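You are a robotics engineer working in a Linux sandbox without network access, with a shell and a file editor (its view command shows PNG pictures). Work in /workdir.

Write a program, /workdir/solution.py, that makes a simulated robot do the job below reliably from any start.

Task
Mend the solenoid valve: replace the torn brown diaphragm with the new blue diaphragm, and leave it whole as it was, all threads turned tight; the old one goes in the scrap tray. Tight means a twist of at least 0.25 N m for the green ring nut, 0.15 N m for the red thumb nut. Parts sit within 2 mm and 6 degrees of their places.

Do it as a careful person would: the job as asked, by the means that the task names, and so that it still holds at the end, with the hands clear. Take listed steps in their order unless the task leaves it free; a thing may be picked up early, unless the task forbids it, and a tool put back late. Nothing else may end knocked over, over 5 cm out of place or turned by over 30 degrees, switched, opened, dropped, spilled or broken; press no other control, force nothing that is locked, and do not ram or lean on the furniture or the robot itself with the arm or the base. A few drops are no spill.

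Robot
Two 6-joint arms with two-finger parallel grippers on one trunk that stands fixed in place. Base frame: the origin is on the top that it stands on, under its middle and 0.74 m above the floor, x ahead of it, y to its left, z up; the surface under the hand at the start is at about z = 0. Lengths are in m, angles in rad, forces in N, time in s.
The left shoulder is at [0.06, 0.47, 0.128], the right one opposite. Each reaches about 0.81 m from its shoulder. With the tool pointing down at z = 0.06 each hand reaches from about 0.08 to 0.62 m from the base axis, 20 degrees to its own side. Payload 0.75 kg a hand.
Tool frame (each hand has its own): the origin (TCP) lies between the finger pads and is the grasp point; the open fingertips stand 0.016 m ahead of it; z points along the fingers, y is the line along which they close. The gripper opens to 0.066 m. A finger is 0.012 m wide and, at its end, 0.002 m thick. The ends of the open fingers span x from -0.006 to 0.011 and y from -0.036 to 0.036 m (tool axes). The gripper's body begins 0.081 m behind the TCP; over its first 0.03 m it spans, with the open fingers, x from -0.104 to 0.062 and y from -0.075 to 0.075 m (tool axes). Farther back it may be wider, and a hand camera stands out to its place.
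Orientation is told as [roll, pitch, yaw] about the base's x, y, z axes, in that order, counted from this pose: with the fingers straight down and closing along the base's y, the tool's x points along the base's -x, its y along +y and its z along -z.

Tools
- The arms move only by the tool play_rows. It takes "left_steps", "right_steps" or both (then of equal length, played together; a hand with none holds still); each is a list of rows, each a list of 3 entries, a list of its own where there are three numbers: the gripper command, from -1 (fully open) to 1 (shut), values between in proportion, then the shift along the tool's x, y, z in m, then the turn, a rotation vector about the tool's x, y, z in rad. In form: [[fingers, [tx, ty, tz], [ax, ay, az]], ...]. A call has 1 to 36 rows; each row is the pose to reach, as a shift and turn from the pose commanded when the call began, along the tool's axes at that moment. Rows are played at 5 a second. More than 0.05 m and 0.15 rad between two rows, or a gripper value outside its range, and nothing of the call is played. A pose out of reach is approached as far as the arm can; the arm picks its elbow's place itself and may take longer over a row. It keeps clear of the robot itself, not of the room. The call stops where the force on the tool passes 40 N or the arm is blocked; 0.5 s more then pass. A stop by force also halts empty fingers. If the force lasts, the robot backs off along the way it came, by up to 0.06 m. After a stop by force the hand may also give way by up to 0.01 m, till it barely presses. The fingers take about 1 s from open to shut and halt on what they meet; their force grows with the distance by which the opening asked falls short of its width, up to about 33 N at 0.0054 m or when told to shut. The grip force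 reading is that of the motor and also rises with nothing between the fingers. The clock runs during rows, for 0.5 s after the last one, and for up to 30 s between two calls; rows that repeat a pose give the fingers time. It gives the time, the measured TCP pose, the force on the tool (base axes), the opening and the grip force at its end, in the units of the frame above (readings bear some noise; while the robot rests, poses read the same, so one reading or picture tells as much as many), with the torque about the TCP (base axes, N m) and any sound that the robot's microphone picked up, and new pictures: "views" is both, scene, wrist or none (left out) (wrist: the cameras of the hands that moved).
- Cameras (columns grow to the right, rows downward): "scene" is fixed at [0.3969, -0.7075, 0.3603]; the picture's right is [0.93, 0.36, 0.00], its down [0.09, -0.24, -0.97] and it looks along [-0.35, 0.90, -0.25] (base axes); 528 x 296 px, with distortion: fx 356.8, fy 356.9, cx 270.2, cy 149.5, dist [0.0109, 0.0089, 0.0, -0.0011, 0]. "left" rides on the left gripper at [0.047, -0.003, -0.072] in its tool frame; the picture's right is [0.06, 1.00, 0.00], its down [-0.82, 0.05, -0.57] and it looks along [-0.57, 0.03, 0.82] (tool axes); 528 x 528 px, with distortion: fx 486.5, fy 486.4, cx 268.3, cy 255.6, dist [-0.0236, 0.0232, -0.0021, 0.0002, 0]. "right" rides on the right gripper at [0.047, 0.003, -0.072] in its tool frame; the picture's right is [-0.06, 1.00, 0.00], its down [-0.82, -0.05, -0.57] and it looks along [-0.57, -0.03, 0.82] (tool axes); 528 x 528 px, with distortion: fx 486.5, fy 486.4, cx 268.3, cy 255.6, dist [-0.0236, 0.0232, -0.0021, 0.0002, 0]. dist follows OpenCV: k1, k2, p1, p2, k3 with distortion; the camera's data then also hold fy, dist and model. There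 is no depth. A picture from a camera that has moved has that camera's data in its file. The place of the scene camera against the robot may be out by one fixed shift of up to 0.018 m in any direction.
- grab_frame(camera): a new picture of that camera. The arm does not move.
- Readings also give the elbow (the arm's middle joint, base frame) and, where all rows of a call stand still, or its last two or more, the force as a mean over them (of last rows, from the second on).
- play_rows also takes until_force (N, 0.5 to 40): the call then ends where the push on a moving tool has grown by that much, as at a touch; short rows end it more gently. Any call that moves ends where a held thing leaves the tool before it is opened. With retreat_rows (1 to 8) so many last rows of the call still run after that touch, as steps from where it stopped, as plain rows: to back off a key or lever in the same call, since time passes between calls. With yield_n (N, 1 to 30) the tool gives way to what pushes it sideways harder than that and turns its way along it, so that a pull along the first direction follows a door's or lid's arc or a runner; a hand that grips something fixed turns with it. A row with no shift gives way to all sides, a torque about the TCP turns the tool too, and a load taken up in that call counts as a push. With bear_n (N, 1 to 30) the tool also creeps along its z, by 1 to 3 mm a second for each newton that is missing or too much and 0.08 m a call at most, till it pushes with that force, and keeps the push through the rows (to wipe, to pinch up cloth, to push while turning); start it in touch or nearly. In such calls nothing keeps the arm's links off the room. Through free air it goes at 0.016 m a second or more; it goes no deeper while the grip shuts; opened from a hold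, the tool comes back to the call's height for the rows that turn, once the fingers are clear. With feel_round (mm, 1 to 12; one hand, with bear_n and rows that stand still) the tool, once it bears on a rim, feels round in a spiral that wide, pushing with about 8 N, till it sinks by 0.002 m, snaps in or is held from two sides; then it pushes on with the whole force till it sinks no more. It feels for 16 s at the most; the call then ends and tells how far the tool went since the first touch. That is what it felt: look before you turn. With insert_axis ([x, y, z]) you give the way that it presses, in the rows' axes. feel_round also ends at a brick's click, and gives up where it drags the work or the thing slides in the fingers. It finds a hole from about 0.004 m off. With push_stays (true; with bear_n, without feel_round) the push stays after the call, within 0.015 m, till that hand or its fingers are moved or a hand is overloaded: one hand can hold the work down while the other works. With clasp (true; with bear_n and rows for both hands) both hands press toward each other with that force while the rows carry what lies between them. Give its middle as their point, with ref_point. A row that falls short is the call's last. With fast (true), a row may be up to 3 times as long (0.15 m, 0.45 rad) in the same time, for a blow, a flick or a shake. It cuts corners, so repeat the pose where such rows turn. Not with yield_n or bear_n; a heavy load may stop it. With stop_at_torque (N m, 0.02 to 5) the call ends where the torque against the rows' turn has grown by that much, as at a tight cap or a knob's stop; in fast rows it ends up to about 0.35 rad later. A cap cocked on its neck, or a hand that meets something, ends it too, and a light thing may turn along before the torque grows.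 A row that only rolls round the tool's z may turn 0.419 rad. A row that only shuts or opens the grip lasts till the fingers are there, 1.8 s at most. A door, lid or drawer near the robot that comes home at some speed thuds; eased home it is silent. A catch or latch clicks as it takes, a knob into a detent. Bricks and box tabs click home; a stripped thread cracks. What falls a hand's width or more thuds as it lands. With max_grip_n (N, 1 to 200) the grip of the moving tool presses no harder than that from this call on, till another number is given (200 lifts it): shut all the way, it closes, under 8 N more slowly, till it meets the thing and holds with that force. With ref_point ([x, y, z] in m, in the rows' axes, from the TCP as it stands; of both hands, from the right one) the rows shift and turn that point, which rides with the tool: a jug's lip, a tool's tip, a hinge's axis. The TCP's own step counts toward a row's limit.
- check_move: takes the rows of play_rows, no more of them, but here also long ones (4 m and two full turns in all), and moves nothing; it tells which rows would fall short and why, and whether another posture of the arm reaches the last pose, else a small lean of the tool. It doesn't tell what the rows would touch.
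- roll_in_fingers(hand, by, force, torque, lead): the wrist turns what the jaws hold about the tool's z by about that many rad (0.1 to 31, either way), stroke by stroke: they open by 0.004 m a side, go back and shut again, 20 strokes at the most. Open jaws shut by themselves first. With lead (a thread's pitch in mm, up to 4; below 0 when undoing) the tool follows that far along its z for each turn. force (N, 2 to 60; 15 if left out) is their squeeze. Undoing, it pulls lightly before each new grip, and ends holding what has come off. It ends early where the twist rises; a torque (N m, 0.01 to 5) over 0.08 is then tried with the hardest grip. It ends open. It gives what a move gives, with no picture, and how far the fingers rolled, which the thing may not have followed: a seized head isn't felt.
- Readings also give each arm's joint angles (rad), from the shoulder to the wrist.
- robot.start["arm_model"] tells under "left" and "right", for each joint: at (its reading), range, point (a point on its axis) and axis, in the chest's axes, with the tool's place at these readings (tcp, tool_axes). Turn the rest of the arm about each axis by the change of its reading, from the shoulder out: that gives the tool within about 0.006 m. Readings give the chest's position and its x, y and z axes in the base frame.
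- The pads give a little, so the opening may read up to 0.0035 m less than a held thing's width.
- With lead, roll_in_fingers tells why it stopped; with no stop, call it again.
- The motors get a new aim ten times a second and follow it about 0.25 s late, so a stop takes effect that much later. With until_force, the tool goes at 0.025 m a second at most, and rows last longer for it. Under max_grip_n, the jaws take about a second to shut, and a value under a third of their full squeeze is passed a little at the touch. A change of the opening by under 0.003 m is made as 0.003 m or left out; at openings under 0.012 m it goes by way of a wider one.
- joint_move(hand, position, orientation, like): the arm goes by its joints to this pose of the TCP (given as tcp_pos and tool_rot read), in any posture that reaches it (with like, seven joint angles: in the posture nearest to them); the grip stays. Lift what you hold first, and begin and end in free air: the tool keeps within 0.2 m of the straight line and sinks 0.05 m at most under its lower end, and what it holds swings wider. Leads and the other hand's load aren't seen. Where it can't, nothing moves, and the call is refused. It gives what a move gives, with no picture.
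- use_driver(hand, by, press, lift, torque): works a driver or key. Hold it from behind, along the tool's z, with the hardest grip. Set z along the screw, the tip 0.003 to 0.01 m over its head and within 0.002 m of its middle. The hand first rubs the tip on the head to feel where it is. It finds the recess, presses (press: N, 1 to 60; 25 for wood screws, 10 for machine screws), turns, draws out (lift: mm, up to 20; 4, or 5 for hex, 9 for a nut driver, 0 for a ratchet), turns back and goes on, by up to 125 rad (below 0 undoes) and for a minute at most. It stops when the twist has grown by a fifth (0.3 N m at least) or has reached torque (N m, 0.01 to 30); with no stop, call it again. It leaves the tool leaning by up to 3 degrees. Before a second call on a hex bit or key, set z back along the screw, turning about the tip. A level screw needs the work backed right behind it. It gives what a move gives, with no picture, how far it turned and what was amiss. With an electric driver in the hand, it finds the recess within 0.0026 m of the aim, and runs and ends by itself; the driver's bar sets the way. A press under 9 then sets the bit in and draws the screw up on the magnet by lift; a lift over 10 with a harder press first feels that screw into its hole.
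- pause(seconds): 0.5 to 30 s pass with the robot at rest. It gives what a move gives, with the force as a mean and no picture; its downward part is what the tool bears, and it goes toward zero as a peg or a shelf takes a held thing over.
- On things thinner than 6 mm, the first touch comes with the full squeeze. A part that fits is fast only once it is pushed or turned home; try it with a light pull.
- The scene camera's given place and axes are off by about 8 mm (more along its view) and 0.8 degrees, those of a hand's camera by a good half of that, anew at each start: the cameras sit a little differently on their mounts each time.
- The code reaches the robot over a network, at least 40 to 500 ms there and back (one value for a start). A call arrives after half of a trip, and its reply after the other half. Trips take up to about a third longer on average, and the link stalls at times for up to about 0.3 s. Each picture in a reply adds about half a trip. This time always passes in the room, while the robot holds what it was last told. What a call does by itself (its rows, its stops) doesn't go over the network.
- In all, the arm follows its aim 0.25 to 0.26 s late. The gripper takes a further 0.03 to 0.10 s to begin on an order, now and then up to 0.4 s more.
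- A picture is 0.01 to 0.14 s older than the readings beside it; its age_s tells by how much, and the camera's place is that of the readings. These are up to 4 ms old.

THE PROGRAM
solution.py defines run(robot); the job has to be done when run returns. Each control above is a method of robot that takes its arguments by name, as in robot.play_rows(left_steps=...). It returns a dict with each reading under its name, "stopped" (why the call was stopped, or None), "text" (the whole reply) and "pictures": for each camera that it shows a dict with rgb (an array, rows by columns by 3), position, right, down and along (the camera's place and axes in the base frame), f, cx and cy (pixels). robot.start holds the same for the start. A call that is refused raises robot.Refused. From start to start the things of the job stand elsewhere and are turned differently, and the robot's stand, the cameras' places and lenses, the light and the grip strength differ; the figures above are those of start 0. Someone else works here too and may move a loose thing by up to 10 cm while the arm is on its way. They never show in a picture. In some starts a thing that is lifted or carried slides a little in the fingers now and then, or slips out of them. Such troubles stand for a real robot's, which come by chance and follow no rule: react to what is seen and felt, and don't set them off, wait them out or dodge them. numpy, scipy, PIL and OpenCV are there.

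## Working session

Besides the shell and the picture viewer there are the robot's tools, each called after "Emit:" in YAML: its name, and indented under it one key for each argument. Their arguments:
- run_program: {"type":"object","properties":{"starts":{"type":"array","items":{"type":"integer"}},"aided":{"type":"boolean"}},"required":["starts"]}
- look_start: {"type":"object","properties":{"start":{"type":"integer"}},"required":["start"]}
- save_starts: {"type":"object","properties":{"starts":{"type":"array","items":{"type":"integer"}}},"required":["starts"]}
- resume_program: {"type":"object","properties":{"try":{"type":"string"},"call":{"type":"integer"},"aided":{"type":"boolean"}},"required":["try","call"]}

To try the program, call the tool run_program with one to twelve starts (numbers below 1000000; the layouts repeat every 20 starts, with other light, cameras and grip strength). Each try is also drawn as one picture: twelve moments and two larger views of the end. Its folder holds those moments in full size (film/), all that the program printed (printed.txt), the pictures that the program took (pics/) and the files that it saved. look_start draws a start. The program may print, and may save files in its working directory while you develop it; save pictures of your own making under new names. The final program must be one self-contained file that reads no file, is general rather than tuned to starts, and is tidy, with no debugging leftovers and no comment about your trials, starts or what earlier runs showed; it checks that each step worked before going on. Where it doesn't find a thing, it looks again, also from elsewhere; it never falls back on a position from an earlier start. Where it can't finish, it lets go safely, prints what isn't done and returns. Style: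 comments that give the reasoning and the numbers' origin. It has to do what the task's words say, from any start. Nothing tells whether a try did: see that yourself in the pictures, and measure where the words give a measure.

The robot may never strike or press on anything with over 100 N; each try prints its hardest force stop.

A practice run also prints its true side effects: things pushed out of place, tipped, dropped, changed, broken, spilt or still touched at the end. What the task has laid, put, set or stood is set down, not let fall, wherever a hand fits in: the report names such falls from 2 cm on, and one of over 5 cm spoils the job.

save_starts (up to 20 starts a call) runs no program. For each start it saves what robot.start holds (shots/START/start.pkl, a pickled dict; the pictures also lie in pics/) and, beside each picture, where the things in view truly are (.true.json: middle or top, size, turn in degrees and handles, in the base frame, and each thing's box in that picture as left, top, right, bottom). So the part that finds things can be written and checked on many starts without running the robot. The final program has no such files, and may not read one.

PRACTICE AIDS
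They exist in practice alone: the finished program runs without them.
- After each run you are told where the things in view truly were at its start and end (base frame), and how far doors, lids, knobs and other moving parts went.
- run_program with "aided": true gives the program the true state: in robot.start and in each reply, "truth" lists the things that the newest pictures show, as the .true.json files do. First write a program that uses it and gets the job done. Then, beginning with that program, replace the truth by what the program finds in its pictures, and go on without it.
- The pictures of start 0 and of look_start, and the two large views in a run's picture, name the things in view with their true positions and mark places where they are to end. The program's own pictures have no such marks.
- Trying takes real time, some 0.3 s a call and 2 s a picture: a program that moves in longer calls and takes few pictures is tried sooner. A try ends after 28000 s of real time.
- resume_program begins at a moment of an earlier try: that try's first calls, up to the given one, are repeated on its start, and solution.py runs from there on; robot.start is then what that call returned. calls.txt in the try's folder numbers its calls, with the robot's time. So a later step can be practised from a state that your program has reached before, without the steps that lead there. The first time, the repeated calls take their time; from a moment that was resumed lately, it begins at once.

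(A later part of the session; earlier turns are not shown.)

View /workdir/tmp/a.png

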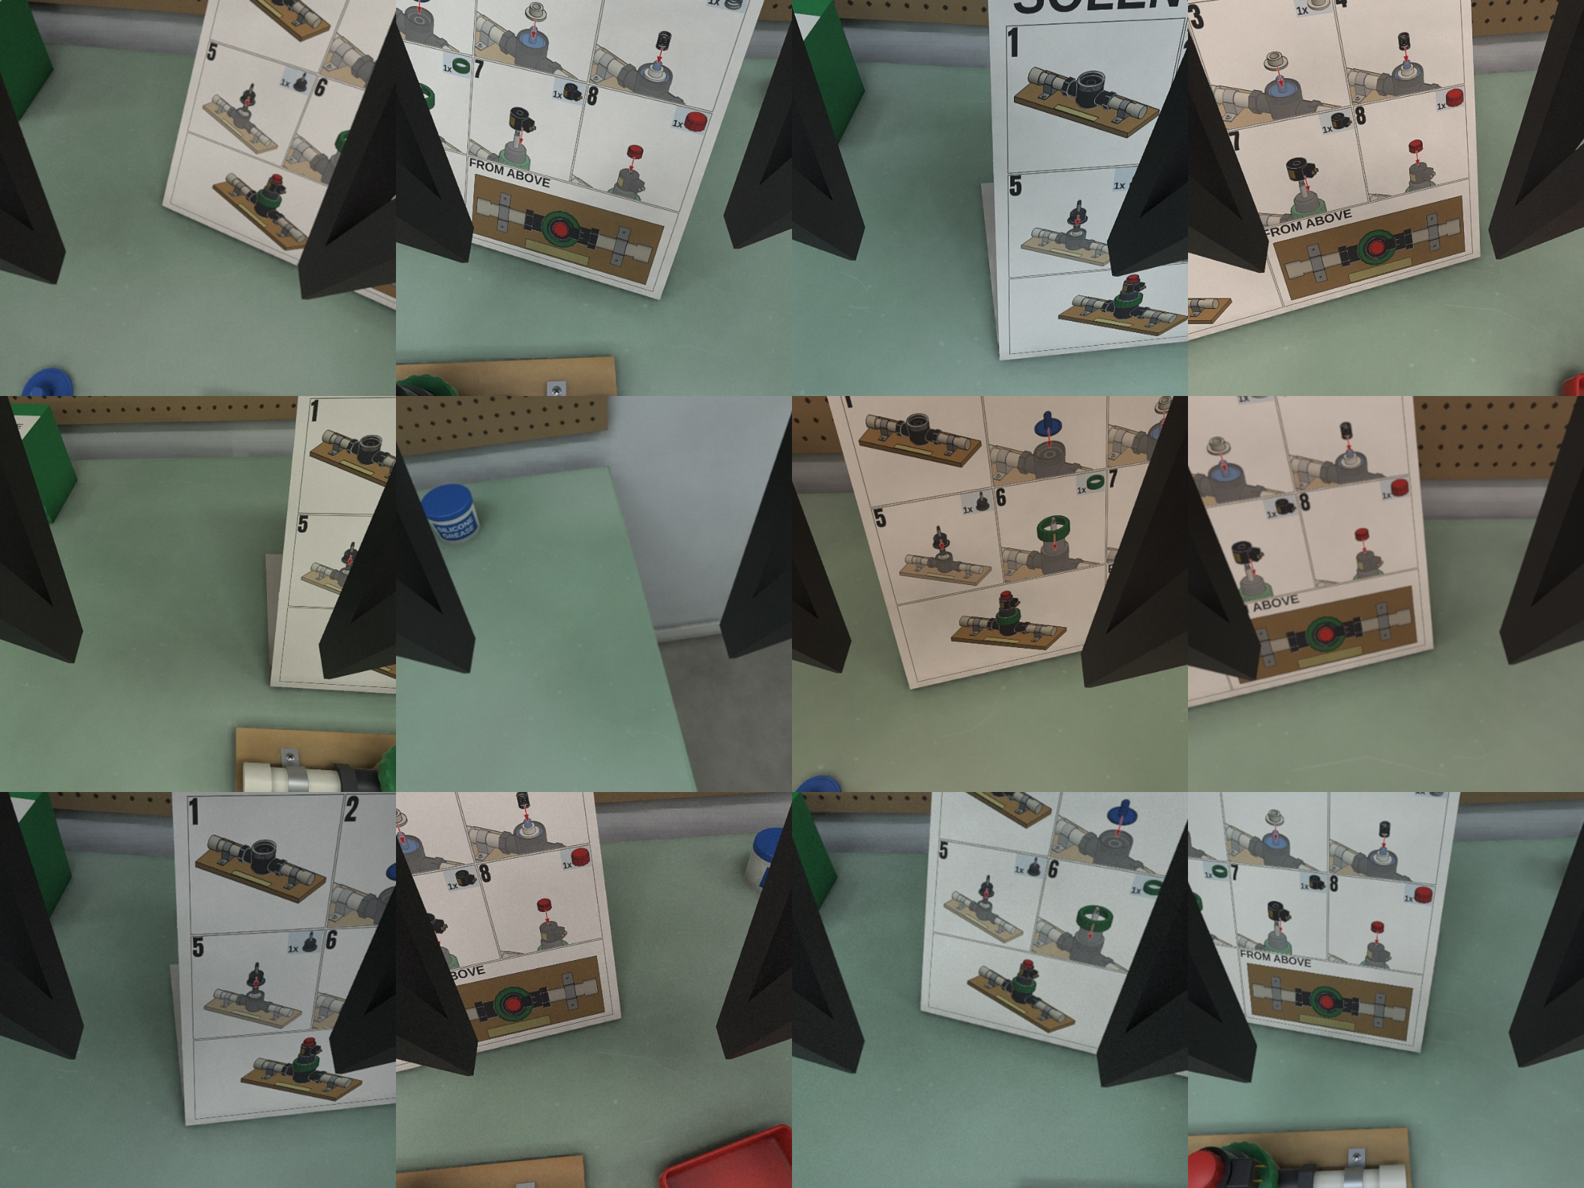

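```bash
mkdir -p /workdir/dev; cd /workdir; cat > dev/base.py <<'E'
import numpy as np, pickle, time, os
from scipy.spatial.transform import Rotation as Rot
R0=np.diag([-1.,1,-1])
def rpy2R(r): return Rot.from_euler('xyz',r).as_matrix()@R0
def R2rpy(R): return Rot.from_matrix(R@R0).as_euler('xyz')
def rv(v): return Rot.from_rotvec(v).as_matrix()
def Rz(a): return rv([0,0,a])
class Log:
    def __init__(s,robot):
        s.r=robot; s.start=robot.start; s.Refused=robot.Refused; s.f=open('log.pkl','wb'); s.n=0
        pickle.dump(('start',{},robot.start),s.f)
    def __getattr__(s,name):
        def f(**k):
            try: o=getattr(s.r,name)(**k)
            except s.Refused as e:
                print('REFUSED',name,e); raise
            s.n+=1
            pickle.dump((name,k,o),s.f); s.f.flush()
            return o
        return f
class Arm:
    def __init__(s,robot,side):
        s.r=robot; s.side=side; s.g=-1; s.take(robot.start); s.cp=s.p.copy(); s.cR=s.R.copy(); s.verbose=False
    def take(s,o):
        s.o=o
        if s.side+'_tcp_pos' in o:
            s.p=np.array(o[s.side+'_tcp_pos']); s.R=rpy2R(o[s.side+'_tool_rot'])
        return o
    def jm(s,p,R,**k):
        o=s.r.joint_move(hand=s.side,position=[float(x) for x in p],orientation=[float(x) for x in R2rpy(R)],**k)
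        s.cp=np.array(p,float); s.cR=R.copy(); s.take(o); s.rep('jm'); return o
    def rep(s,t):
        o=s.o;h=s.side
        print(s.r.n,t,h,'t',o['time_s'],'p',s.p,'err',np.round((s.p-s.cp)*1e3,1),np.round(np.degrees(Rot.from_matrix(s.R@s.cR.T).as_rotvec()),1),'F',o[h+'_ft_force'],o[h+'_moment'],'w',o[h+'_width'],o[h+'_grasp_force'],o['stopped'])
    def go(s,p=None,R=None,g=None,step=0.03,turn=0.12,hold=0,**k):
        p=s.cp if p is None else np.array(p,float); R=s.cR if R is None else R
        if g is not None: s.g=g
        while True:
            d=s.cR.T@(p-s.cp); w=Rot.from_matrix(s.cR.T@R).as_rotvec()
            n=max(1,int(np.ceil(max(np.linalg.norm(d)/step,np.linalg.norm(w)/turn))))
            m=min(n,36-hold)
            rows=[[float(s.g),(d*i/n).tolist(),(w*i/n).tolist()] for i in range(1,m+1)]
            last=m==n
            if last: rows+=[rows[-1]]*hold
            kk=dict(k)
            if not last: kk.pop('views',None)
            o=s.r.play_rows(**{s.side+'_steps':rows},**kk)
            s.cp=s.cp+s.cR@(d*m/n); s.cR=s.cR@rv(w*m/n); s.take(o); s.rep('go')
            if last or o['stopped']: return o
def lookpose(target,dist,az,el):
    "tool pose with hand camera looking at target, heading az, depression el"
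    R=Rz(az)@rv([0,-(np.radians(55.2)-el),0])@R0
    al=np.array([-0.57,0,0.82]); al/=np.linalg.norm(al)
    c=np.array(target)-dist*(R@al)
    return c-R@np.array([0.047,0,-0.072]),R
E
cat > dev/e1.py <<'E'
def run(robot):
    robot=Log(robot)
    print(os.getcwd(), os.listdir('.'))
    T={t['name']:t for t in robot.start['truth']}
    print(robot.start['truth'])
    v=np.array(T['green ring nut']['centre']); v[2]=0
    L=Arm(robot,'left'); R=Arm(robot,'right')
    o=R.jm([0.25,-0.3,0.28],R0); print(o['text']); print([k for k in o])
    o=L.jm(v+[0,0,0.28],Rz(-1.57)@R0)
    o=L.go(views='both'); print(o['text']); print([k for k in o])
    for z in (0.22,0.17):
        L.go(v+[0,0,z],views='both')
    for yaw in (-0.8,0,0.8,1.5):
        L.go(R=Rz(yaw)@R0,views='wrist')
    L.go(v+[0,0,0.25],Rz(0)@R0,views='wrist')
    L.go(v+[0,0.2,0.25],Rz(0)@R0)
    for az,el,d in ((1.57,0.5,0.22),(1.2,0.3,0.2),(0.8,0.3,0.18)):
        p,Q=lookpose(v+[0,0,0.09],d,az,el)
        try:
            R.jm(p+[0,0,0.05],Q); R.go(p,views='both')
        except robot.Refused: pass
    o=robot.grab_frame(camera='right'); print(o['text'],[k for k in o])
    R.go(R.cp+[0,0,0.1])
    R.jm([0.25,-0.3,0.28],R0)
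    lf=np.array(T['leaflet']['centre']); a=np.radians(T['leaflet']['yaw']+90)
    for u in (0.13,0.0,-0.13):
        p,Q=lookpose(lf+Rz(a)@[0,u,0.03],0.24,a,0.6)
        L.go(p,Q,views='wrist')
E
cat dev/base.py dev/e1.py > solution.py
```

```text
(no output)
```

Emit:
run_program:
  starts: [1]
  aided: true

```text
start 1: the program crashed; ended at 2 s after 2 calls; force stops 0; side effects: none; picture: runs/003_start1/film.png
truly, at the start (base frame, m): new blue diaphragm middle [0.289, 0.274, 0.013], turned 39.0 degrees; grey valve bonnet middle [0.25, 0.0, 0.097], turned -90.0 degrees; solenoid coil middle [0.25, -0.009, 0.11], turned -90.0 degrees; green ring nut middle [0.25, 0.0, 0.065], turned -90.0 degrees; red thumb nut middle [0.25, 0.0, 0.13], turned -90.0 degrees; scrap tray top [0.139, -0.252, 0.004], turned -56.0 degrees; leaflet middle [0.513, -0.024, 0.133], turned -110.0 degrees; scrap tray middle [0.139, -0.252, 0.018], turned -56.0 degrees
truly, at the end (base frame, m): new blue diaphragm middle [0.289, 0.274, 0.013], turned 39.0 degrees; grey valve bonnet middle [0.25, 0.0, 0.097], turned -90.0 degrees; solenoid coil middle [0.25, -0.009, 0.11], turned -90.0 degrees; green ring nut middle [0.25, 0.0, 0.065], turned -90.0 degrees; red thumb nut middle [0.25, 0.0, 0.13], turned -90.0 degrees; scrap tray top [0.139, -0.252, 0.004], turned -56.0 degrees; scrap tray middle [0.139, -0.252, 0.018], turned -56.0 degrees; leaflet middle [0.513, -0.024, 0.133], turned -110.0 degrees
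 0.013], 'yaw': -90.0, 'tilt': 0, 'foot_top_z': [0.123, 0.136]}, {'name': 'scrap tray', 'top': [0.139, -0.252, 0.004], 'size': [0.108, 0.098], 'yaw': -56.0}, {'name': 'leaflet', 'centre': [0.513, -0.024, 0.133], 'size': [0.42, 0.193, 0.265], 'yaw': -110.0, 'tilt': 0, 'foot_top_z': [0.0, 0.265]}, {'name': 'scrap tray', 'centre': [0.139, -0.252, 0.018], 'size': [0.12, 0.11, 0.035], 'yaw': -56.0, 'tilt': 0, 'foot_top_z': [0.0, 0.035]}]
1 jm right t 1.6 p [ 0.2519 -0.2971  0.2743] err [ 1.9  2.9 -5.7] [-0.9  0.9  0.1] F [7.2, 8.9, 7.4] [-0.19, 0.27, -0.04] w 0.0661 0.1 None
time_s: 1.6
left_tcp_pos: [0.3215, 0.1483, 0.2813]
left_tool_rot: [0.011, 0.01, 0.0]
left_ft_force: [-5.9, 6.4, -7.2]
left_moment: [-0.21, -0.26, 0.0]
left_width: 0.0661
left_grasp_force: 0.0
left_joint angles: [0.887, 0.232, 0.0, 1.087, 0.002, 1.838, 0.887]
left_elbow: [0.14, 0.3719, 0.406]
right_tcp_pos: [0.2519, -0.2971, 0.2743]
right_tool_rot: [-0.016, 0.016, 0.002]
right_ft_force: [7.2, 8.9, 7.4]
right_moment: [-0.19, 0.27, -0.04]
right_width: 0.0661
right_grasp_force: 0.1
right_joint angles: [0.733, -0.309, 0.0, 1.738, 0.0, 1.735, 0.73]
right_elbow: [0.034, -0.4931, 0.4319]
chest position: [0.0, -0.0001, 0.1279]
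chest axes: [[1.0, 0.0, 0.0], [0.0, 1.0, 0.0], [0.0, 0.0, 1.0]]
['stopped', 'text', 'time_s', 'left_tcp_pos', 'left_tool_rot', 'left_ft_force', 'left_moment', 'left_width', 'left_grasp_force', 'left_joint angles', 'left_elbow', 'right_tcp_pos', 'right_tool_rot', 'right_ft_force', 'right_moment', 'right_width', 'right_grasp_force', 'right_joint angles', 'right_elbow', 'chest position', 'chest axes', 'truth', 'pictures']
REFUSED joint_move it found no way there; nothing moved
Traceback (most recent call last):
  File "solution.py", line 64, in run
    o=L.jm(v+[0,0,0.28],Rz(-1.57)@R0)
  File "solution.py", line 30, in jm
    o=s.r.joint_move(hand=s.side,position=[float(x) for x in p],orientation=[float(x) for x in R2rpy(R)],**k)
  File "solution.py", line 14, in f
    try: o=getattr(s.r,name)(**k)
           ~~~~~~~~~~~~~~~~~^^^^^
Refused: it found no way there; nothing moved
```

```bash
cd /workdir; ls -R runs/003_start1 | head -40; head -c 600 runs/003_start1/printed.txt; cat runs/003_start1/calls.txt; sed -i 's/o=L.jm(v+\[0,0,0.28\]/o=L.jm(v+[0,0,0.24]/; s/v+\[0,0,0.25\]/v+[0,0,0.24]/; s/; print(o\[.text.\]); print(\[k for k in o\])//; /print(robot.start\[.truth.\])/d' dev/e1.py; cat dev/base.py dev/e1.py > solution.py
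```

```text
runs/003_start1:
calls.txt
film
film.png
log.pkl
pics
printed.txt
solution.py

runs/003_start1/film:
00_0s.png
01_0s.png
02_0s.png
03_0s.png
04_0s.png
05_0s.png
06_2s.png
07_2s.png
08_2s.png
09_2s.png
10_2s.png
11_2s.png

runs/003_start1/pics:
000_left.json
000_left.png
000_right.json
000_right.png
000_scene.json
000_scene.png
/workdir/runs/003_start1 ['.link', 'solution.py', 'printed.txt', 'pics', 'log.pkl']
[{'name': 'new blue diaphragm', 'centre': [0.289, 0.274, 0.013], 'size': [0.044, 0.044, 0.026], 'yaw': 39.0, 'tilt': 0, 'foot_top_z': [0.0, 0.026]}, {'name': 'grey valve bonnet', 'centre': [0.25, 0.0, 0.097], 'size': [0.052, 0.052, 0.071], 'yaw': -90.0, 'tilt': 0, 'foot_top_z': [0.061, 0.132]}, {'name': 'solenoid coil', 'centre': [0.25, -0.009, 0.11], 'size': [0.052, 0.031, 0.026], 'yaw': -90.0, 'tilt': 0, 'foot_top_z': [0.097, 0.123]}, {'name': 'green ring nut', 'centre': [0.25, 0.0, 0.065], 'size': [0.061, 0.1 1.6 s joint_move
```

Emit:
run_program:
  starts: [1]
  aided: true

```text
start 1: the program ran to its end; ended at 35 s after 23 calls; force stops 0; side effects: none; picture: runs/004_start1/film.png
truly, at the start (base frame, m): new blue diaphragm middle [0.289, 0.274, 0.013], turned 39.0 degrees; grey valve bonnet middle [0.25, 0.0, 0.097], turned -90.0 degrees; solenoid coil middle [0.25, -0.009, 0.11], turned -90.0 degrees; green ring nut middle [0.25, 0.0, 0.065], turned -90.0 degrees; red thumb nut middle [0.25, 0.0, 0.13], turned -90.0 degrees; scrap tray top [0.139, -0.252, 0.004], turned -56.0 degrees; leaflet middle [0.513, -0.024, 0.133], turned -110.0 degrees; scrap tray middle [0.139, -0.252, 0.018], turned -56.0 degrees
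truly, at the end (base frame, m): new blue diaphragm middle [0.289, 0.274, 0.013], turned 39.0 degrees; grey valve bonnet middle [0.25, 0.0, 0.097], turned -90.0 degrees; solenoid coil middle [0.25, -0.009, 0.11], turned -90.0 degrees; green ring nut middle [0.25, 0.0, 0.065], turned -90.0 degrees; red thumb nut middle [0.25, 0.0, 0.13], turned -90.0 degrees; scrap tray top [0.139, -0.252, 0.004], turned -56.0 degrees; leaflet middle [0.513, -0.024, 0.133], turned -110.0 degrees; scrap tray middle [0.139, -0.252, 0.018], turned -56.0 degrees
eft t 7.9 p [ 0.2506 -0.0005  0.1473] err [  0.6  -0.5 -22.7] [ 2.4  1.  -0.2] F [6.7, -16.4, 1.2] [-0.06, -0.11, -0.01] w 0.0661 0.1 None
7 go left t 9.9 p [0.2508 0.0004 0.1472] err [  0.8   0.4 -22.8] [ 2.6  1.  -0.2] F [-1.9, 7.9, -9.2] [-0.44, -0.08, 0.02] w 0.0661 0.0 None
8 go left t 12.1 p [ 2.501e-01 -1.000e-04  1.475e-01] err [  0.1  -0.1 -22.5] [ 2.5  1.  -0.2] F [-0.2, 3.1, -7.2] [-0.43, -0.2, -0.02] w 0.0661 0.1 None
9 go left t 14.1 p [ 0.2504 -0.      0.1484] err [  0.4  -0.  -21.6] [ 2.5  0.9 -0.2] F [3.2, -6.9, -2.6] [-0.1, -0.11, -0.06] w 0.0661 0.0 None
10 go left t 17.3 p [ 2.504e-01 -2.000e-04  2.331e-01] err [ 0.4 -0.2 -6.9] [0.9 0.3 0.4] F [-10.7, 28.6, -15.2] [-0.42, -0.03, 0.0] w 0.0661 0.1 None
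11 go left t 19.3 p [0.2527 0.1949 0.2408] err [ 2.7 -5.1 -9.2] [ 1.5  0.9 -0.1] F [8.0, -12.4, 7.1] [0.28, 0.31, 0.07] w 0.0661 0.1 None
12 jm right t 21.2 p [ 0.2514 -0.1205  0.2011] err [ 1.5 -1.7 -1. ] [-0.7  0.1 -0.2] F [0.9, -0.2, 5.5] [-0.35, 0.09, 0.06] w 0.0661 0.1 None
13 go right t 22.1 p [ 0.2501 -0.121   0.1516] err [ 0.2 -2.2 -0.5] [-0.5  0.  -0.1] F [0.3, 0.7, 5.6] [-0.28, 0.11, 0.09] w 0.0661 0.1 None
14 jm right t 23.5 p [ 0.2114 -0.1025  0.1595] err [  1.2  -0.3 -11.8] [-1.9  0.8  0. ] F [6.7, 11.4, 1.7] [-0.29, 0.2, -0.02] w 0.0661 0.1 None
15 go right t 24.4 p [ 0.2093 -0.1058  0.1202] err [-0.9 -3.6 -1.1] [-0.4  0.2 -0.1] F [-0.4, 1.2, 6.6] [-0.31, 0.06, 0.01] w 0.0661 0.0 None
16 jm right t 26.1 p [ 0.1866 -0.0685  0.1588] err [-0.3 -3.5 -6.6] [-0.9  0.5 -0.1] F [0.6, -11.0, -2.2] [0.23, 0.11, 0.14] w 0.0661 0.2 None
17 go right t 27.0 p [ 0.1874 -0.0666  0.1157] err [ 0.5 -1.6  0.3] [-0.3  0.1 -0.3] F [0.4, 1.0, 5.4] [-0.24, -0.01, -0.23] w 0.0661 0.1 None
taken ['stopped', 'text', 'taken', 'truth', 'pictures']
19 go right t 28.5 p [ 0.1872 -0.0678  0.1968] err [  0.3  -2.8 -18.6] [-2.4  0.3 -0.1] F [0.6, 1.5, -7.9] [0.22, -0.07, 0.11] w 0.0661 0.0 None
20 jm right t 30.2 p [ 0.2521 -0.2978  0.2697] err [  2.1   2.2 -10.3] [-1.4  0.9  0.1] F [0.4, 1.9, -6.4] [0.12, -0.28, -0.02] w 0.0661 0.1 None
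21 go left t 32.2 p [0.4336 0.1439 0.2382] err [-3.1  1.8 -9.7] [1.  1.2 0.2] F [-13.6, 12.1, -8.2] [0.18, 0.37, 0.07] w 0.0661 0.0 None
22 go left t 33.8 p [0.3915 0.0207 0.2367] err [ -0.7   0.7 -11.2] [ 0.9  0.7 -0. ] F [-14.7, 24.3, -14.4] [-0.34, -0.14, -0.11] w 0.0661 0.0 None
23 go left t 34.9 p [ 0.3798 -0.0134  0.2367] err [ 32.1  88.8 -11.2] [0.8 0.4 0.1] F [-7.0, 14.3, -5.2] [-0.32, -0.13, -0.15] w 0.0661 0.0 None
```

```bash
cd /workdir; head -8 runs/004_start1/printed.txt; ls runs/004_start1/pics | grep png | tr '\n' ' '; cat > dev/mont.py <<'E'
import sys,numpy as np,cv2
# usage: mont.py cols size files...   (hand pictures are turned upright)
cols=int(sys.argv[1]); size=int(sys.argv[2]); fs=sys.argv[3:]
ims=[]
for f in fs:
    im=cv2.imread(f)
    if 'scene' not in f and 'film' not in f: im=im[::-1,::-1]
    h,w=im.shape[:2]; k=size/max(h,w)
    im=cv2.resize(im,None,fx=k,fy=k,interpolation=cv2.INTER_CUBIC if k>1 else cv2.INTER_AREA)
    im=(255*(im/255.)**0.75).astype(np.uint8)
    c=np.zeros((size,size,3),np.uint8); c[:im.shape[0],:im.shape[1]]=im[:size,:size]
    cv2.putText(c,f.split('/')[-1][:-4],(4,14),0,0.5,(0,255,255),1); ims.append(c)
while len(ims)%cols: ims.append(np.zeros_like(ims[0]))
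cv2.imwrite('/workdir/tmp/a.png',np.vstack([np.hstack(ims[i:i+cols]) for i in range(0,len(ims),cols)]))
E
python dev/mont.py 3 528 runs/004_start1/pics/00{3,4,5,7,9}_left.png runs/004_start1/pics/01{3,5,7}_right.png runs/004_start1/pics/022_left.png
```

```text
/workdir/runs/004_start1 ['.link', 'solution.py', 'printed.txt', 'pics', 'log.pkl']
1 jm right t 1.6 p [ 0.2519 -0.2971  0.2743] err [ 1.9  2.9 -5.7] [-0.9  0.9  0.1] F [7.2, 8.9, 7.4] [-0.19, 0.27, -0.04] w 0.0661 0.1 None
2 jm left t 3.3 p [0.2518 0.0003 0.2323] err [ 1.8  0.3 -7.7] [1.1 0.5 0.3] F [-10.9, 27.8, -14.6] [-0.36, -0.22, 0.08] w 0.0661 0.0 None
3 go left t 4.0 p [ 2.517e-01 -2.000e-04  2.323e-01] err [ 1.7 -0.2 -7.7] [1.  0.4 0.2] F [5.9, -11.6, 9.1] [0.36, 0.25, 0.0] w 0.0661 0.0 None
4 go left t 4.9 p [ 0.253  -0.0033  0.1966] err [  3.   -3.3 -23.4] [2.7 1.1 0.3] F [13.9, -30.7, 9.7] [0.34, 0.2, -0.02] w 0.0661 0.0 None
5 go left t 5.9 p [ 0.2525 -0.0018  0.1469] err [  2.5  -1.8 -23.1] [2.6 1.1 0.4] F [11.3, -27.4, 6.0] [0.32, 0.18, 0.05] w 0.0661 0.1 None
6 go left t 7.9 p [ 0.2506 -0.0005  0.1473] err [  0.6  -0.5 -22.7] [ 2.4  1.  -0.2] F [6.7, -16.4, 1.2] [-0.06, -0.11, -0.01] w 0.0661 0.1 None
7 go left t 9.9 p [0.2508 0.0004 0.1472] err [  0.8   0.4 -22.8] [ 2.6  1.  -0.2] F [-1.9, 7.9, -9.2] [-0.44, -0.08, 0.02] w 0.0661 0.0 None
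000_left.png 000_right.png 000_scene.png 003_left.png 003_scene.png 004_left.png 004_scene.png 005_left.png 005_scene.png 006_left.png 007_left.png 008_left.png 010_left.png 011_left.png 015_right.png 015_scene.png 017_right.png 017_scene.png 019_right.png 019_scene.png 020_right.png 023_left.png 025_left.png 026_left.png [ WARN:0@0.143] global loadsave.cpp:275 findDecoder imread_('runs/004_start1/pics/009_left.png'): can't open/read file: check file path/integrity
Traceback (most recent call last):
  File "/workdir/dev/mont.py", line 7, in <module>
    if 'scene' not in f and 'film' not in f: im=im[::-1,::-1]
                                                ~~^^^^^^^^^^^
TypeError: 'NoneType' object is not subscriptable
```

View /workdir/tmp/a.png

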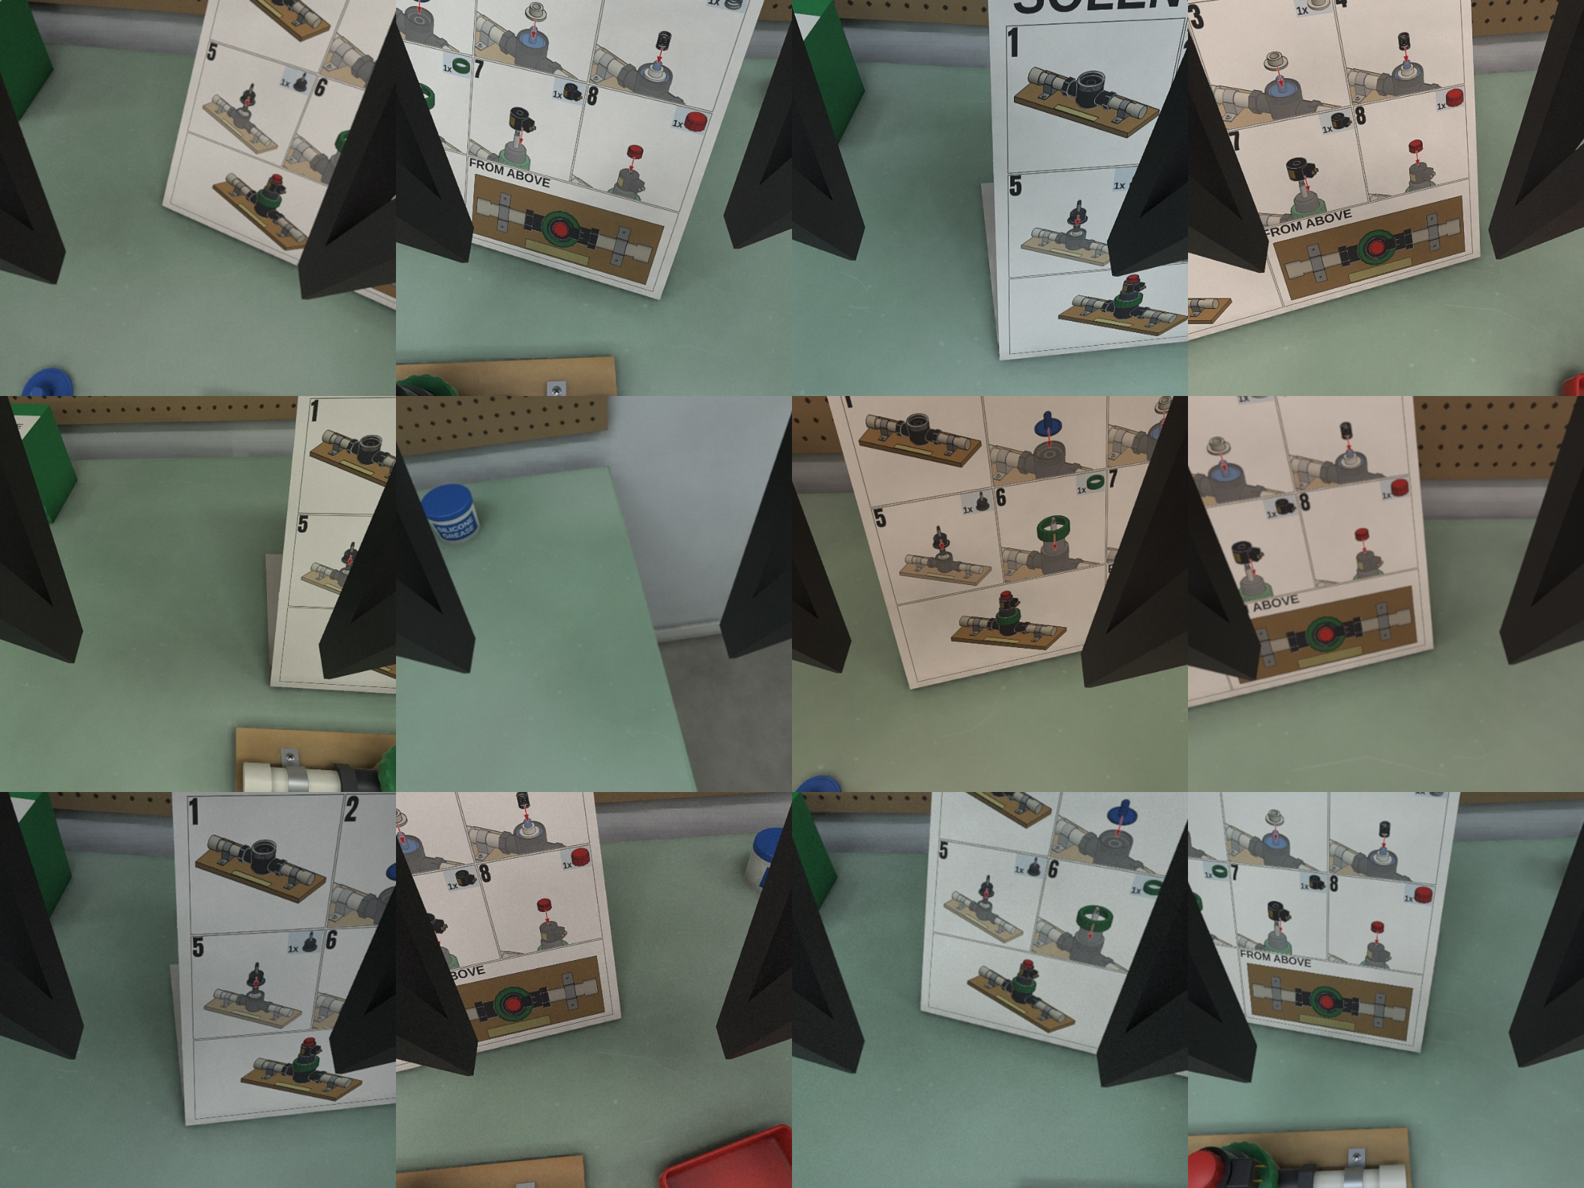

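```bash
cd /workdir; python dev/mont.py 3 528 runs/004_start1/pics/00{3,4,5,7}_left.png runs/004_start1/pics/010_left.png runs/004_start1/pics/01{5,7,9}_right.png runs/004_start1/pics/025_left.png
```

```text
(no output)
```

View /workdir/tmp/a.png

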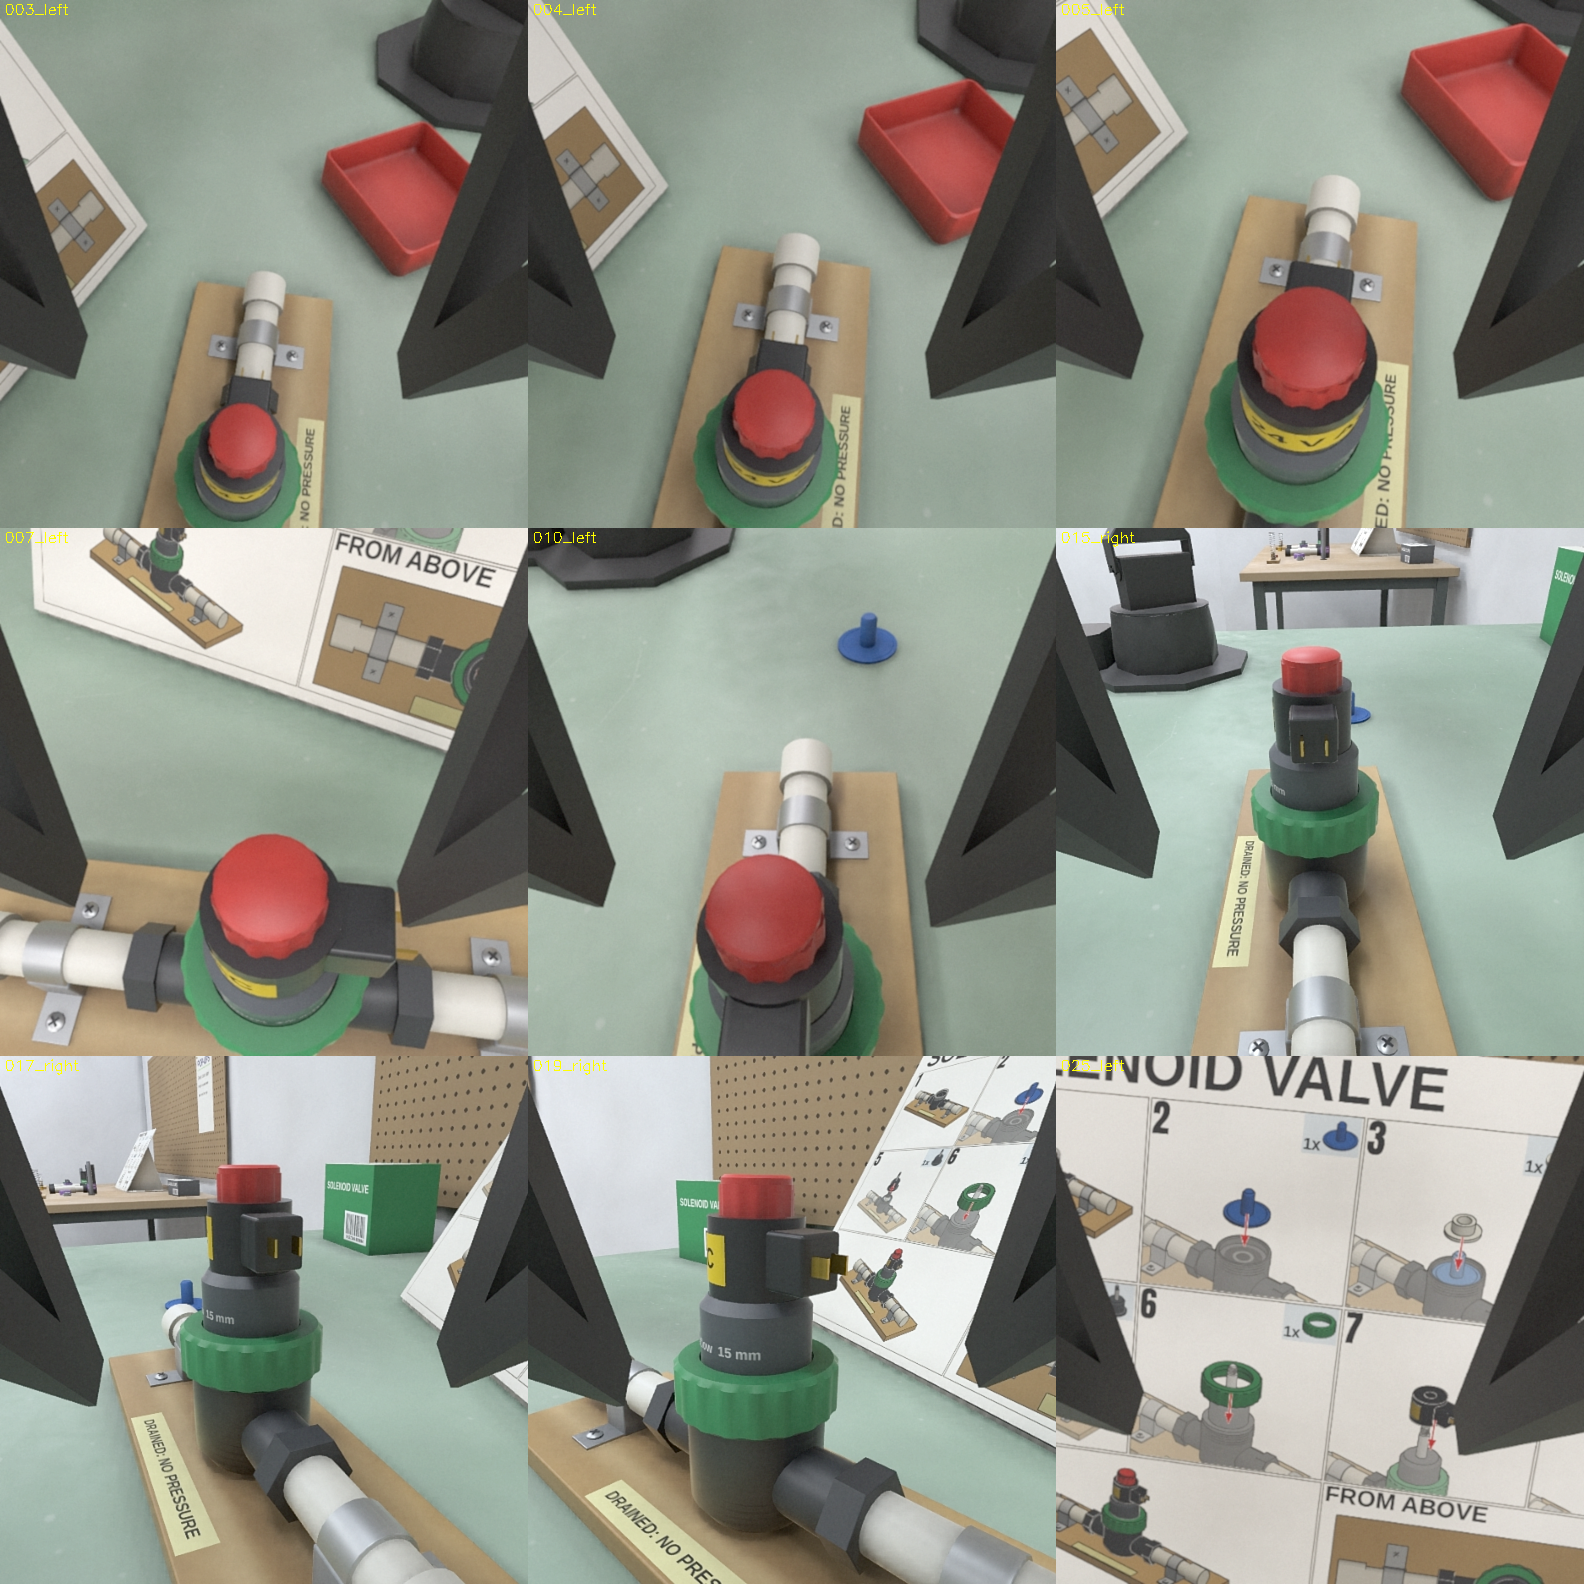

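```bash
cd /workdir; cat >> dev/base.py <<'E'
def Ry(a): return rv([0,a,0])
def fk(side,q,full=False):
    s=-1 if side=='left' else 1
    p0=np.array([0.06,-s*0.47,0.128])
    A=Rz(s*q[0]); B=A@Ry(q[1]); p1=p0+B@[0.05955,0,0.3]; C=B@Ry(q[2]); p2=p1+C@[0,0,0.3]
    D=C@Rz(s*q[3]); E=D@Ry(q[4]); F=E@Rz(s*q[5]); p=p2+F@[0,0,0.1997]
    if not full: return p,F
    ax=[s*A[:,2],B[:,1],C[:,1],s*D[:,2],E[:,1],s*F[:,2]]; pt=[p0,p0,p1,p2,p2,p2]
    J=np.array([np.r_[np.cross(a,p-o),a] for a,o in zip(ax,pt)]).T
    return p,F,J
def ik(side,p,R,q6=None):
    s=-1 if side=='left' else 1
    w=p-R@[0,0,0.1997]-np.array([0.06,-s*0.47,0.128])
    a=np.arctan2(w[1],w[0]); r=np.hypot(w[0],w[1]); d=np.linalg.norm(w); l1=np.hypot(0.05955,0.3); l2=0.3; off=np.arctan2(0.05955,0.3)
    b=np.arccos(np.clip((d*d-l1*l1-l2*l2)/(2*l1*l2),-1,1))
    u=np.arctan2(r,w[2])-np.arctan2(l2*np.sin(b),l1+l2*np.cos(b))
    q1=u-off; q2=b+off
    e=Rot.from_matrix((Rz(a)@Ry(q1+q2)).T@R).as_euler('ZYZ')
    if abs(e[0])>np.pi/2: e=np.array([e[0]-np.sign(e[0])*np.pi,-e[1],e[2]-np.sign(e[2])*np.pi])
    return np.array([s*a,q1,q2,s*e[0],e[1],s*e[2]])
def joints(o,side): return np.array(o[side+'_joint angles'])[[0,1,3,4,5,6]]
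def readlog(f):
    out=[]
    with open(f,'rb') as h:
        while True:
            try: out.append(pickle.load(h))
            except EOFError: return out
np.set_printoptions(precision=4,suppress=True,linewidth=200)
E
python - <<'E'
import sys; sys.path.insert(0,'/workdir/dev')
from base import *
L=readlog('runs/004_start1/log.pkl')
cmd={}
for n,(name,k,o) in enumerate(L):
    if name=='joint_move':
        h=k['hand']; cmd[h]=(np.array(k['position']),rpy2R(k['orientation']))
    elif name=='play_rows':
        h='left' if 'left_steps' in k else 'right'; r=k[h+'_steps'][-1]; p,R=cmd[h]; cmd[h]=(p+R@r[1],R@rv(r[2]))
    else: continue
    q=joints(o,h); p,R,J=fk(h,q,True)
    qc=ik(h,*cmd[h])
    print(n,h,np.round((p-o[h+'_tcp_pos'])*1e3,1),np.round(qc,2),np.round((q-qc)*1e3).astype(int), np.round(J.T@np.r_[o[h+'_ft_force'],o[h+'_moment']],2))
for s in range(0,20,3):
    d=pickle.load(open(f'shots/{s}/start.pkl','rb')); m=d['arm_model']
    P=np.array(m['left']['point']); print(P[1],m['right']['point'][1],np.linalg.norm(P[3]-P[1]),np.linalg.norm(P[5]-P[3]),np.linalg.norm(m['left']['tcp']-P[5]))
    for h in ('left','right'):
        c=d['pictures'][h]; R=rpy2R(d[h+'_tool_rot']); print('   ',R.T@(c['position']-d[h+'_tcp_pos']),R.T@c['right'],R.T@c['along'],c['f'],c['cx'],c['cy'],c['dist'],c['rgb'].shape)
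E
```

```text
1 right [-0.2 -0.3  0.3] [ 0.73 -0.33  1.74  0.    1.73  0.73] [ 3 22 -1  0  1  0] [ 0.42  0.08 -3.61  0.39 -1.9   0.04]
2 left [-0.   0.2 -0.3] [ 1.19  0.64  0.57 -0.    1.93 -0.38] [-4 14  3  0  5  1] [-0.29  3.88  6.58 -0.17  5.48  0.08]
3 left [ 0.4 -0.   0.3] [ 1.19  0.64  0.57 -0.    1.93 -0.38] [-4 14  1  0  2  1] [-0.55 -2.84 -3.38 -0.11 -2.13 -0.  ]
4 left [ 0.2  0.4 -0.4] [ 1.19  0.59  0.72  0.    1.83 -0.38] [ -4  55 -14   0  12   1] [-0.62 -2.27 -6.91 -0.18 -6.22 -0.02]
5 left [ 0.2  0.1 -0. ] [ 1.19  0.55  0.96 -0.    1.63 -0.38] [ -4  57 -19   0  14   1] [-0.1  -2.13 -7.12  0.02 -5.49  0.05]
6 left [ 0.1 -0.   0.6] [1.19 0.55 0.96 0.   1.63 0.39] [-2 41  5  2 -2 -7] [-0.02 -0.35 -3.92 -0.09 -3.62 -0.01]
7 left [ 0.  -0.2  0.7] [1.19 0.55 0.96 0.   1.63 1.19] [-2 41  5  0  1 -7] [-0.63  4.07  3.81 -0.15  1.08  0.02]
8 left [-0.1 -0.3 -0.2] [ 1.19  0.55  0.96 -0.    1.63  1.99] [ 0 41  7  0 -2 -4] [-0.47  3.12  2.2  -0.22  0.05 -0.02]
9 left [-0.1 -0.2 -0.2] [ 1.19  0.55  0.96 -0.    1.63  2.69] [ 0 41  4 -2  1 -4] [-0.13  1.34 -0.87 -0.14 -1.67 -0.06]
10 left [-0.2  0.2 -0.3] [1.19 0.64 0.57 0.   1.93 1.19] [ 0  7 13 -2 -3  5] [-0.41  4.11  6.88 -0.02  5.64 -0.  ]
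11 left [-0.4 -0.   0.1] [ 0.96 -0.1   1.61 -0.    1.63  0.96] [  4  38 -11  -2   5   0] [ 0.11 -0.31 -4.48  0.19 -2.49  0.07]
12 right [-0.2 -0.   0. ] [ 0.94 -0.1   1.85  0.31  1.03 -0.74] [-3  3 -4 -8 10  6] [-0.29 -1.81 -1.76  0.   -0.12 -0.01]
13 right [ 0.  -0.2 -0.2] [ 0.94 -0.06  1.97  0.35  0.88 -0.8 ] [-2 -1  0 -9 10  5] [ 0.12 -1.9  -1.9   0.21 -0.18 -0.03]
14 right [-0.2 -0.  -0. ] [ 1.18 -0.22  2.15  0.03  0.55 -0.04] [-4 30 -4  6 12 -8] [-0.76  0.08 -3.92 -0.09 -1.99  0.06]
15 right [-0.4  0.1  0.1] [ 1.18 -0.14  2.25  0.04  0.37 -0.06] [ 0 -8  8 -1  8  0] [ 0.33 -2.3  -2.49  0.02 -0.64 -0.04]
16 right [ 0.3 -0.1 -0.3] [ 1.44 -0.07  2.01 -0.59  0.73  0.99] [-3  5 12  9  1 -6] [-1.5   0.37  3.56  0.29  1.88  0.03]
17 right [ 0.1 -0.   0.3] [ 1.44  0.01  2.1  -0.72  0.59  1.16] [ -1  -3  -2  10  11 -10] [-0.26 -2.03 -2.01 -0.32 -0.08  0.07]
19 right [-0.   0.   0.1] [ 1.44 -0.11  1.88 -0.5   0.87  0.87] [-1 23 24 -3 -6  5] [ 0.06  3.16  2.43  0.42  0.07 -0.02]
20 right [-0.2  0.1 -0.3] [ 0.73 -0.33  1.74  0.    1.73  0.73] [  7  24  15  -7 -10   1] [ 0.28  1.59  1.32  0.13 -0.64  0.02]
21 left [-0.5  0.   0.1] [ 0.78  0.26  1.2  -0.15  1.35  0.43] [ 2  4 21  1  5  3] [-0.15  2.44  6.3   0.49  4.34  0.05]
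22 left [-0.2 -0.4 -0.2] [ 1.01  0.59  0.68 -0.22  1.58  0.63] [  1   0  36   1 -15   3] [-1.33  4.57  7.64  0.3   5.86 -0.01]
23 left [0.4 0.4 0.4] [ 1.19  0.9   0.2  -0.27  1.79  0.74] [-121  -79   92   33  -22 -104] [-1.05  0.93  2.15 -0.16  2.97 -0.05]
[0.06 0.47 0.  ] [0.06, -0.47, 0.0] 0.3059020267994313 0.3000218325389004 0.19971745041432912
    [ 0.0481 -0.0018 -0.0716] [ 0.0586  0.9984 -0.0006] [-0.5735  0.0341  0.8184] 486.5 268.3 255.6 [-0.0236  0.0232 -0.0021  0.0002  0.    ] (528, 528, 3)
    [ 0.0479  0.0033 -0.0714] [-0.0609  0.9981 -0.0005] [-0.5735 -0.0346  0.8184] 486.5 268.3 255.6 [-0.0236  0.0232 -0.0021  0.0002  0.    ] (528, 528, 3)
[0.06 0.47 0.  ] [0.06, -0.47, 0.0] 0.3058855178003692 0.29997841589021035 0.19971301910491465
    [ 0.0483 -0.0021 -0.0715] [ 0.0594  0.9982 -0.0008] [-0.5742  0.0349  0.8179] 486.5 268.3 255.6 [-0.0236  0.0232 -0.0021  0.0002  0.    ] (528, 528, 3)
    [ 0.0481  0.0034 -0.071 ] [-0.0599  0.9982 -0.0004] [-0.5748 -0.0342  0.8177] 486.5 268.3 255.6 [-0.0236  0.0232 -0.0021  0.0002  0.    ] (528, 528, 3)
[0.06 0.47 0.  ] [0.06, -0.47, 0.0] 0.30589320031671186 0.29999641664526594 0.19971301910491462
    [ 0.0482 -0.002  -0.0714] [0.0596 0.9982 0.0001] [-0.5737  0.034   0.8183] 486.5 268.3 255.6 [-0.0236  0.0232 -0.0021  0.0002  0.    ] (528, 528, 3)
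    [ 0.048   0.0033 -0.071 ] [-0.0598  0.9982  0.001 ] [-0.5724 -0.0351  0.8192] 486.5 268.3 255.6 [-0.0236  0.0232 -0.0021  0.0002  0.    ] (528, 528, 3)
[0.06 0.47 0.  ] [0.06, -0.47, 0.0] 0.30587922453151345 0.29998641635914114 0.1998076575109172
    [ 0.0481 -0.0019 -0.0715] [ 0.0586  0.9983 -0.0002] [-0.5734  0.0338  0.8186] 486.5 268.3 255.6 [-0.0236  0.0232 -0.0021  0.0002  0.    ] (528, 528, 3)
    [ 0.0477  0.0031 -0.0711] [-0.0613  0.9981 -0.001 ] [-0.5735 -0.0344  0.8185] 486.5 268.3 255.6 [-0.0236  0.0232 -0.0021  0.0002  0.    ] (528, 528, 3)
[0.06 0.47 0.  ] [0.06, -0.47, 0.0] 0.3059456487678816 0.29990390127505845 0.1997168495645773
    [ 0.048  -0.0016 -0.0713] [0.0612 0.9982 0.0011] [-0.5731  0.0342  0.8187] 486.5 268.3 255.6 [-0.0236  0.0232 -0.0021  0.0002  0.    ] (528, 528, 3)
    [ 0.0479  0.0031 -0.0713] [-0.0581  0.9984  0.001 ] [-0.5737 -0.0343  0.8185] 486.5 268.3 255.6 [-0.0236  0.0232 -0.0021  0.0002  0.    ] (528, 528, 3)
[0.06 0.47 0.  ] [0.06, -0.47, 0.0] 0.30584720041223196 0.2999186222961155 0.1997191528121427
    [ 0.0481 -0.0019 -0.0714] [ 0.0614  0.9982 -0.0004] [-0.574   0.0356  0.818 ] 486.5 268.3 255.6 [-0.0236  0.0232 -0.0021  0.0002  0.    ] (528, 528, 3)
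    [ 0.05    0.0034 -0.07  ] [-0.0585  0.9983  0.0013] [-0.5738 -0.0348  0.8183] 486.5 268.3 255.6 [-0.0236  0.0232 -0.0021  0.0002  0.    ] (528, 528, 3)
[0.06 0.47 0.  ] [0.06, -0.47, 0.0] 0.30584823033655106 0.2999657647132419 0.19971725013127933
    [ 0.0482 -0.0018 -0.0713] [0.0623 0.9981 0.0007] [-0.5758  0.0353  0.8168] 486.5 268.3 255.6 [-0.0236  0.0232 -0.0021  0.0002  0.    ] (528, 528, 3)
    [ 0.0479  0.0032 -0.071 ] [-0.0572  0.9984  0.0002] [-0.5754 -0.0332  0.8172] 486.5 268.3 255.6 [-0.0236  0.0232 -0.0021  0.0002  0.    ] (528, 528, 3)
```

```bash
cd /workdir; cat > dev/e2.py <<'E'
def run(robot):
    robot=Log(robot)
    L=Arm(robot,'left'); R=Arm(robot,'right')
    L.rep=lambda t:None; R.rep=L.rep
    R.jm([0.25,-0.3,0.28],R0)
    c=np.array([0.2,0.02,0.2])
    L.jm(c,Rz(-1.57)@R0)
    for i in range(4): L.go()
    for i in range(2): L.take(robot.pause(seconds=2))
    L.go(hold=10)
    for d,n in (([0,0,-1],12),([0,0,1],20),([0,0,-1],16),([0,1,0],8),([0,-1,0],12),([0,1,0],8),([1,0,0],6),([-1,0,0],8)):
        for i in range(n): L.go(L.cp+0.002*np.array(d))
        for i in range(2): L.go()
E
cat dev/base.py dev/e2.py > solution.py
cat > dev/an1.py <<'E'
import sys; sys.path.insert(0,'/workdir/dev')
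from base import *
L=readlog(sys.argv[1]+'/log.pkl')
cmd={}
for n,(name,k,o) in enumerate(L):
    if name=='joint_move':
        h=k['hand']; cmd[h]=(np.array(k['position']),rpy2R(k['orientation']))
    elif name=='play_rows':
        h='left' if 'left_steps' in k else 'right'; r=k[h+'_steps'][-1]; p,R=cmd[h]; cmd[h]=(p+R@r[1],R@rv(r[2]))
    elif name!='pause': continue
    q=joints(o,h); qc=ik(h,*cmd[h])
    f=lambda a,p=0:' '.join('%.*f'%(p,x) for x in a)
    print(n,f(cmd[h][0]*1e3),'|',f((o[h+'_tcp_pos']-cmd[h][0])*1e3,1),'|',f((q-qc)*1e3),'|',f(o[h+'_ft_force']))
E
```

```text
(no output)
```

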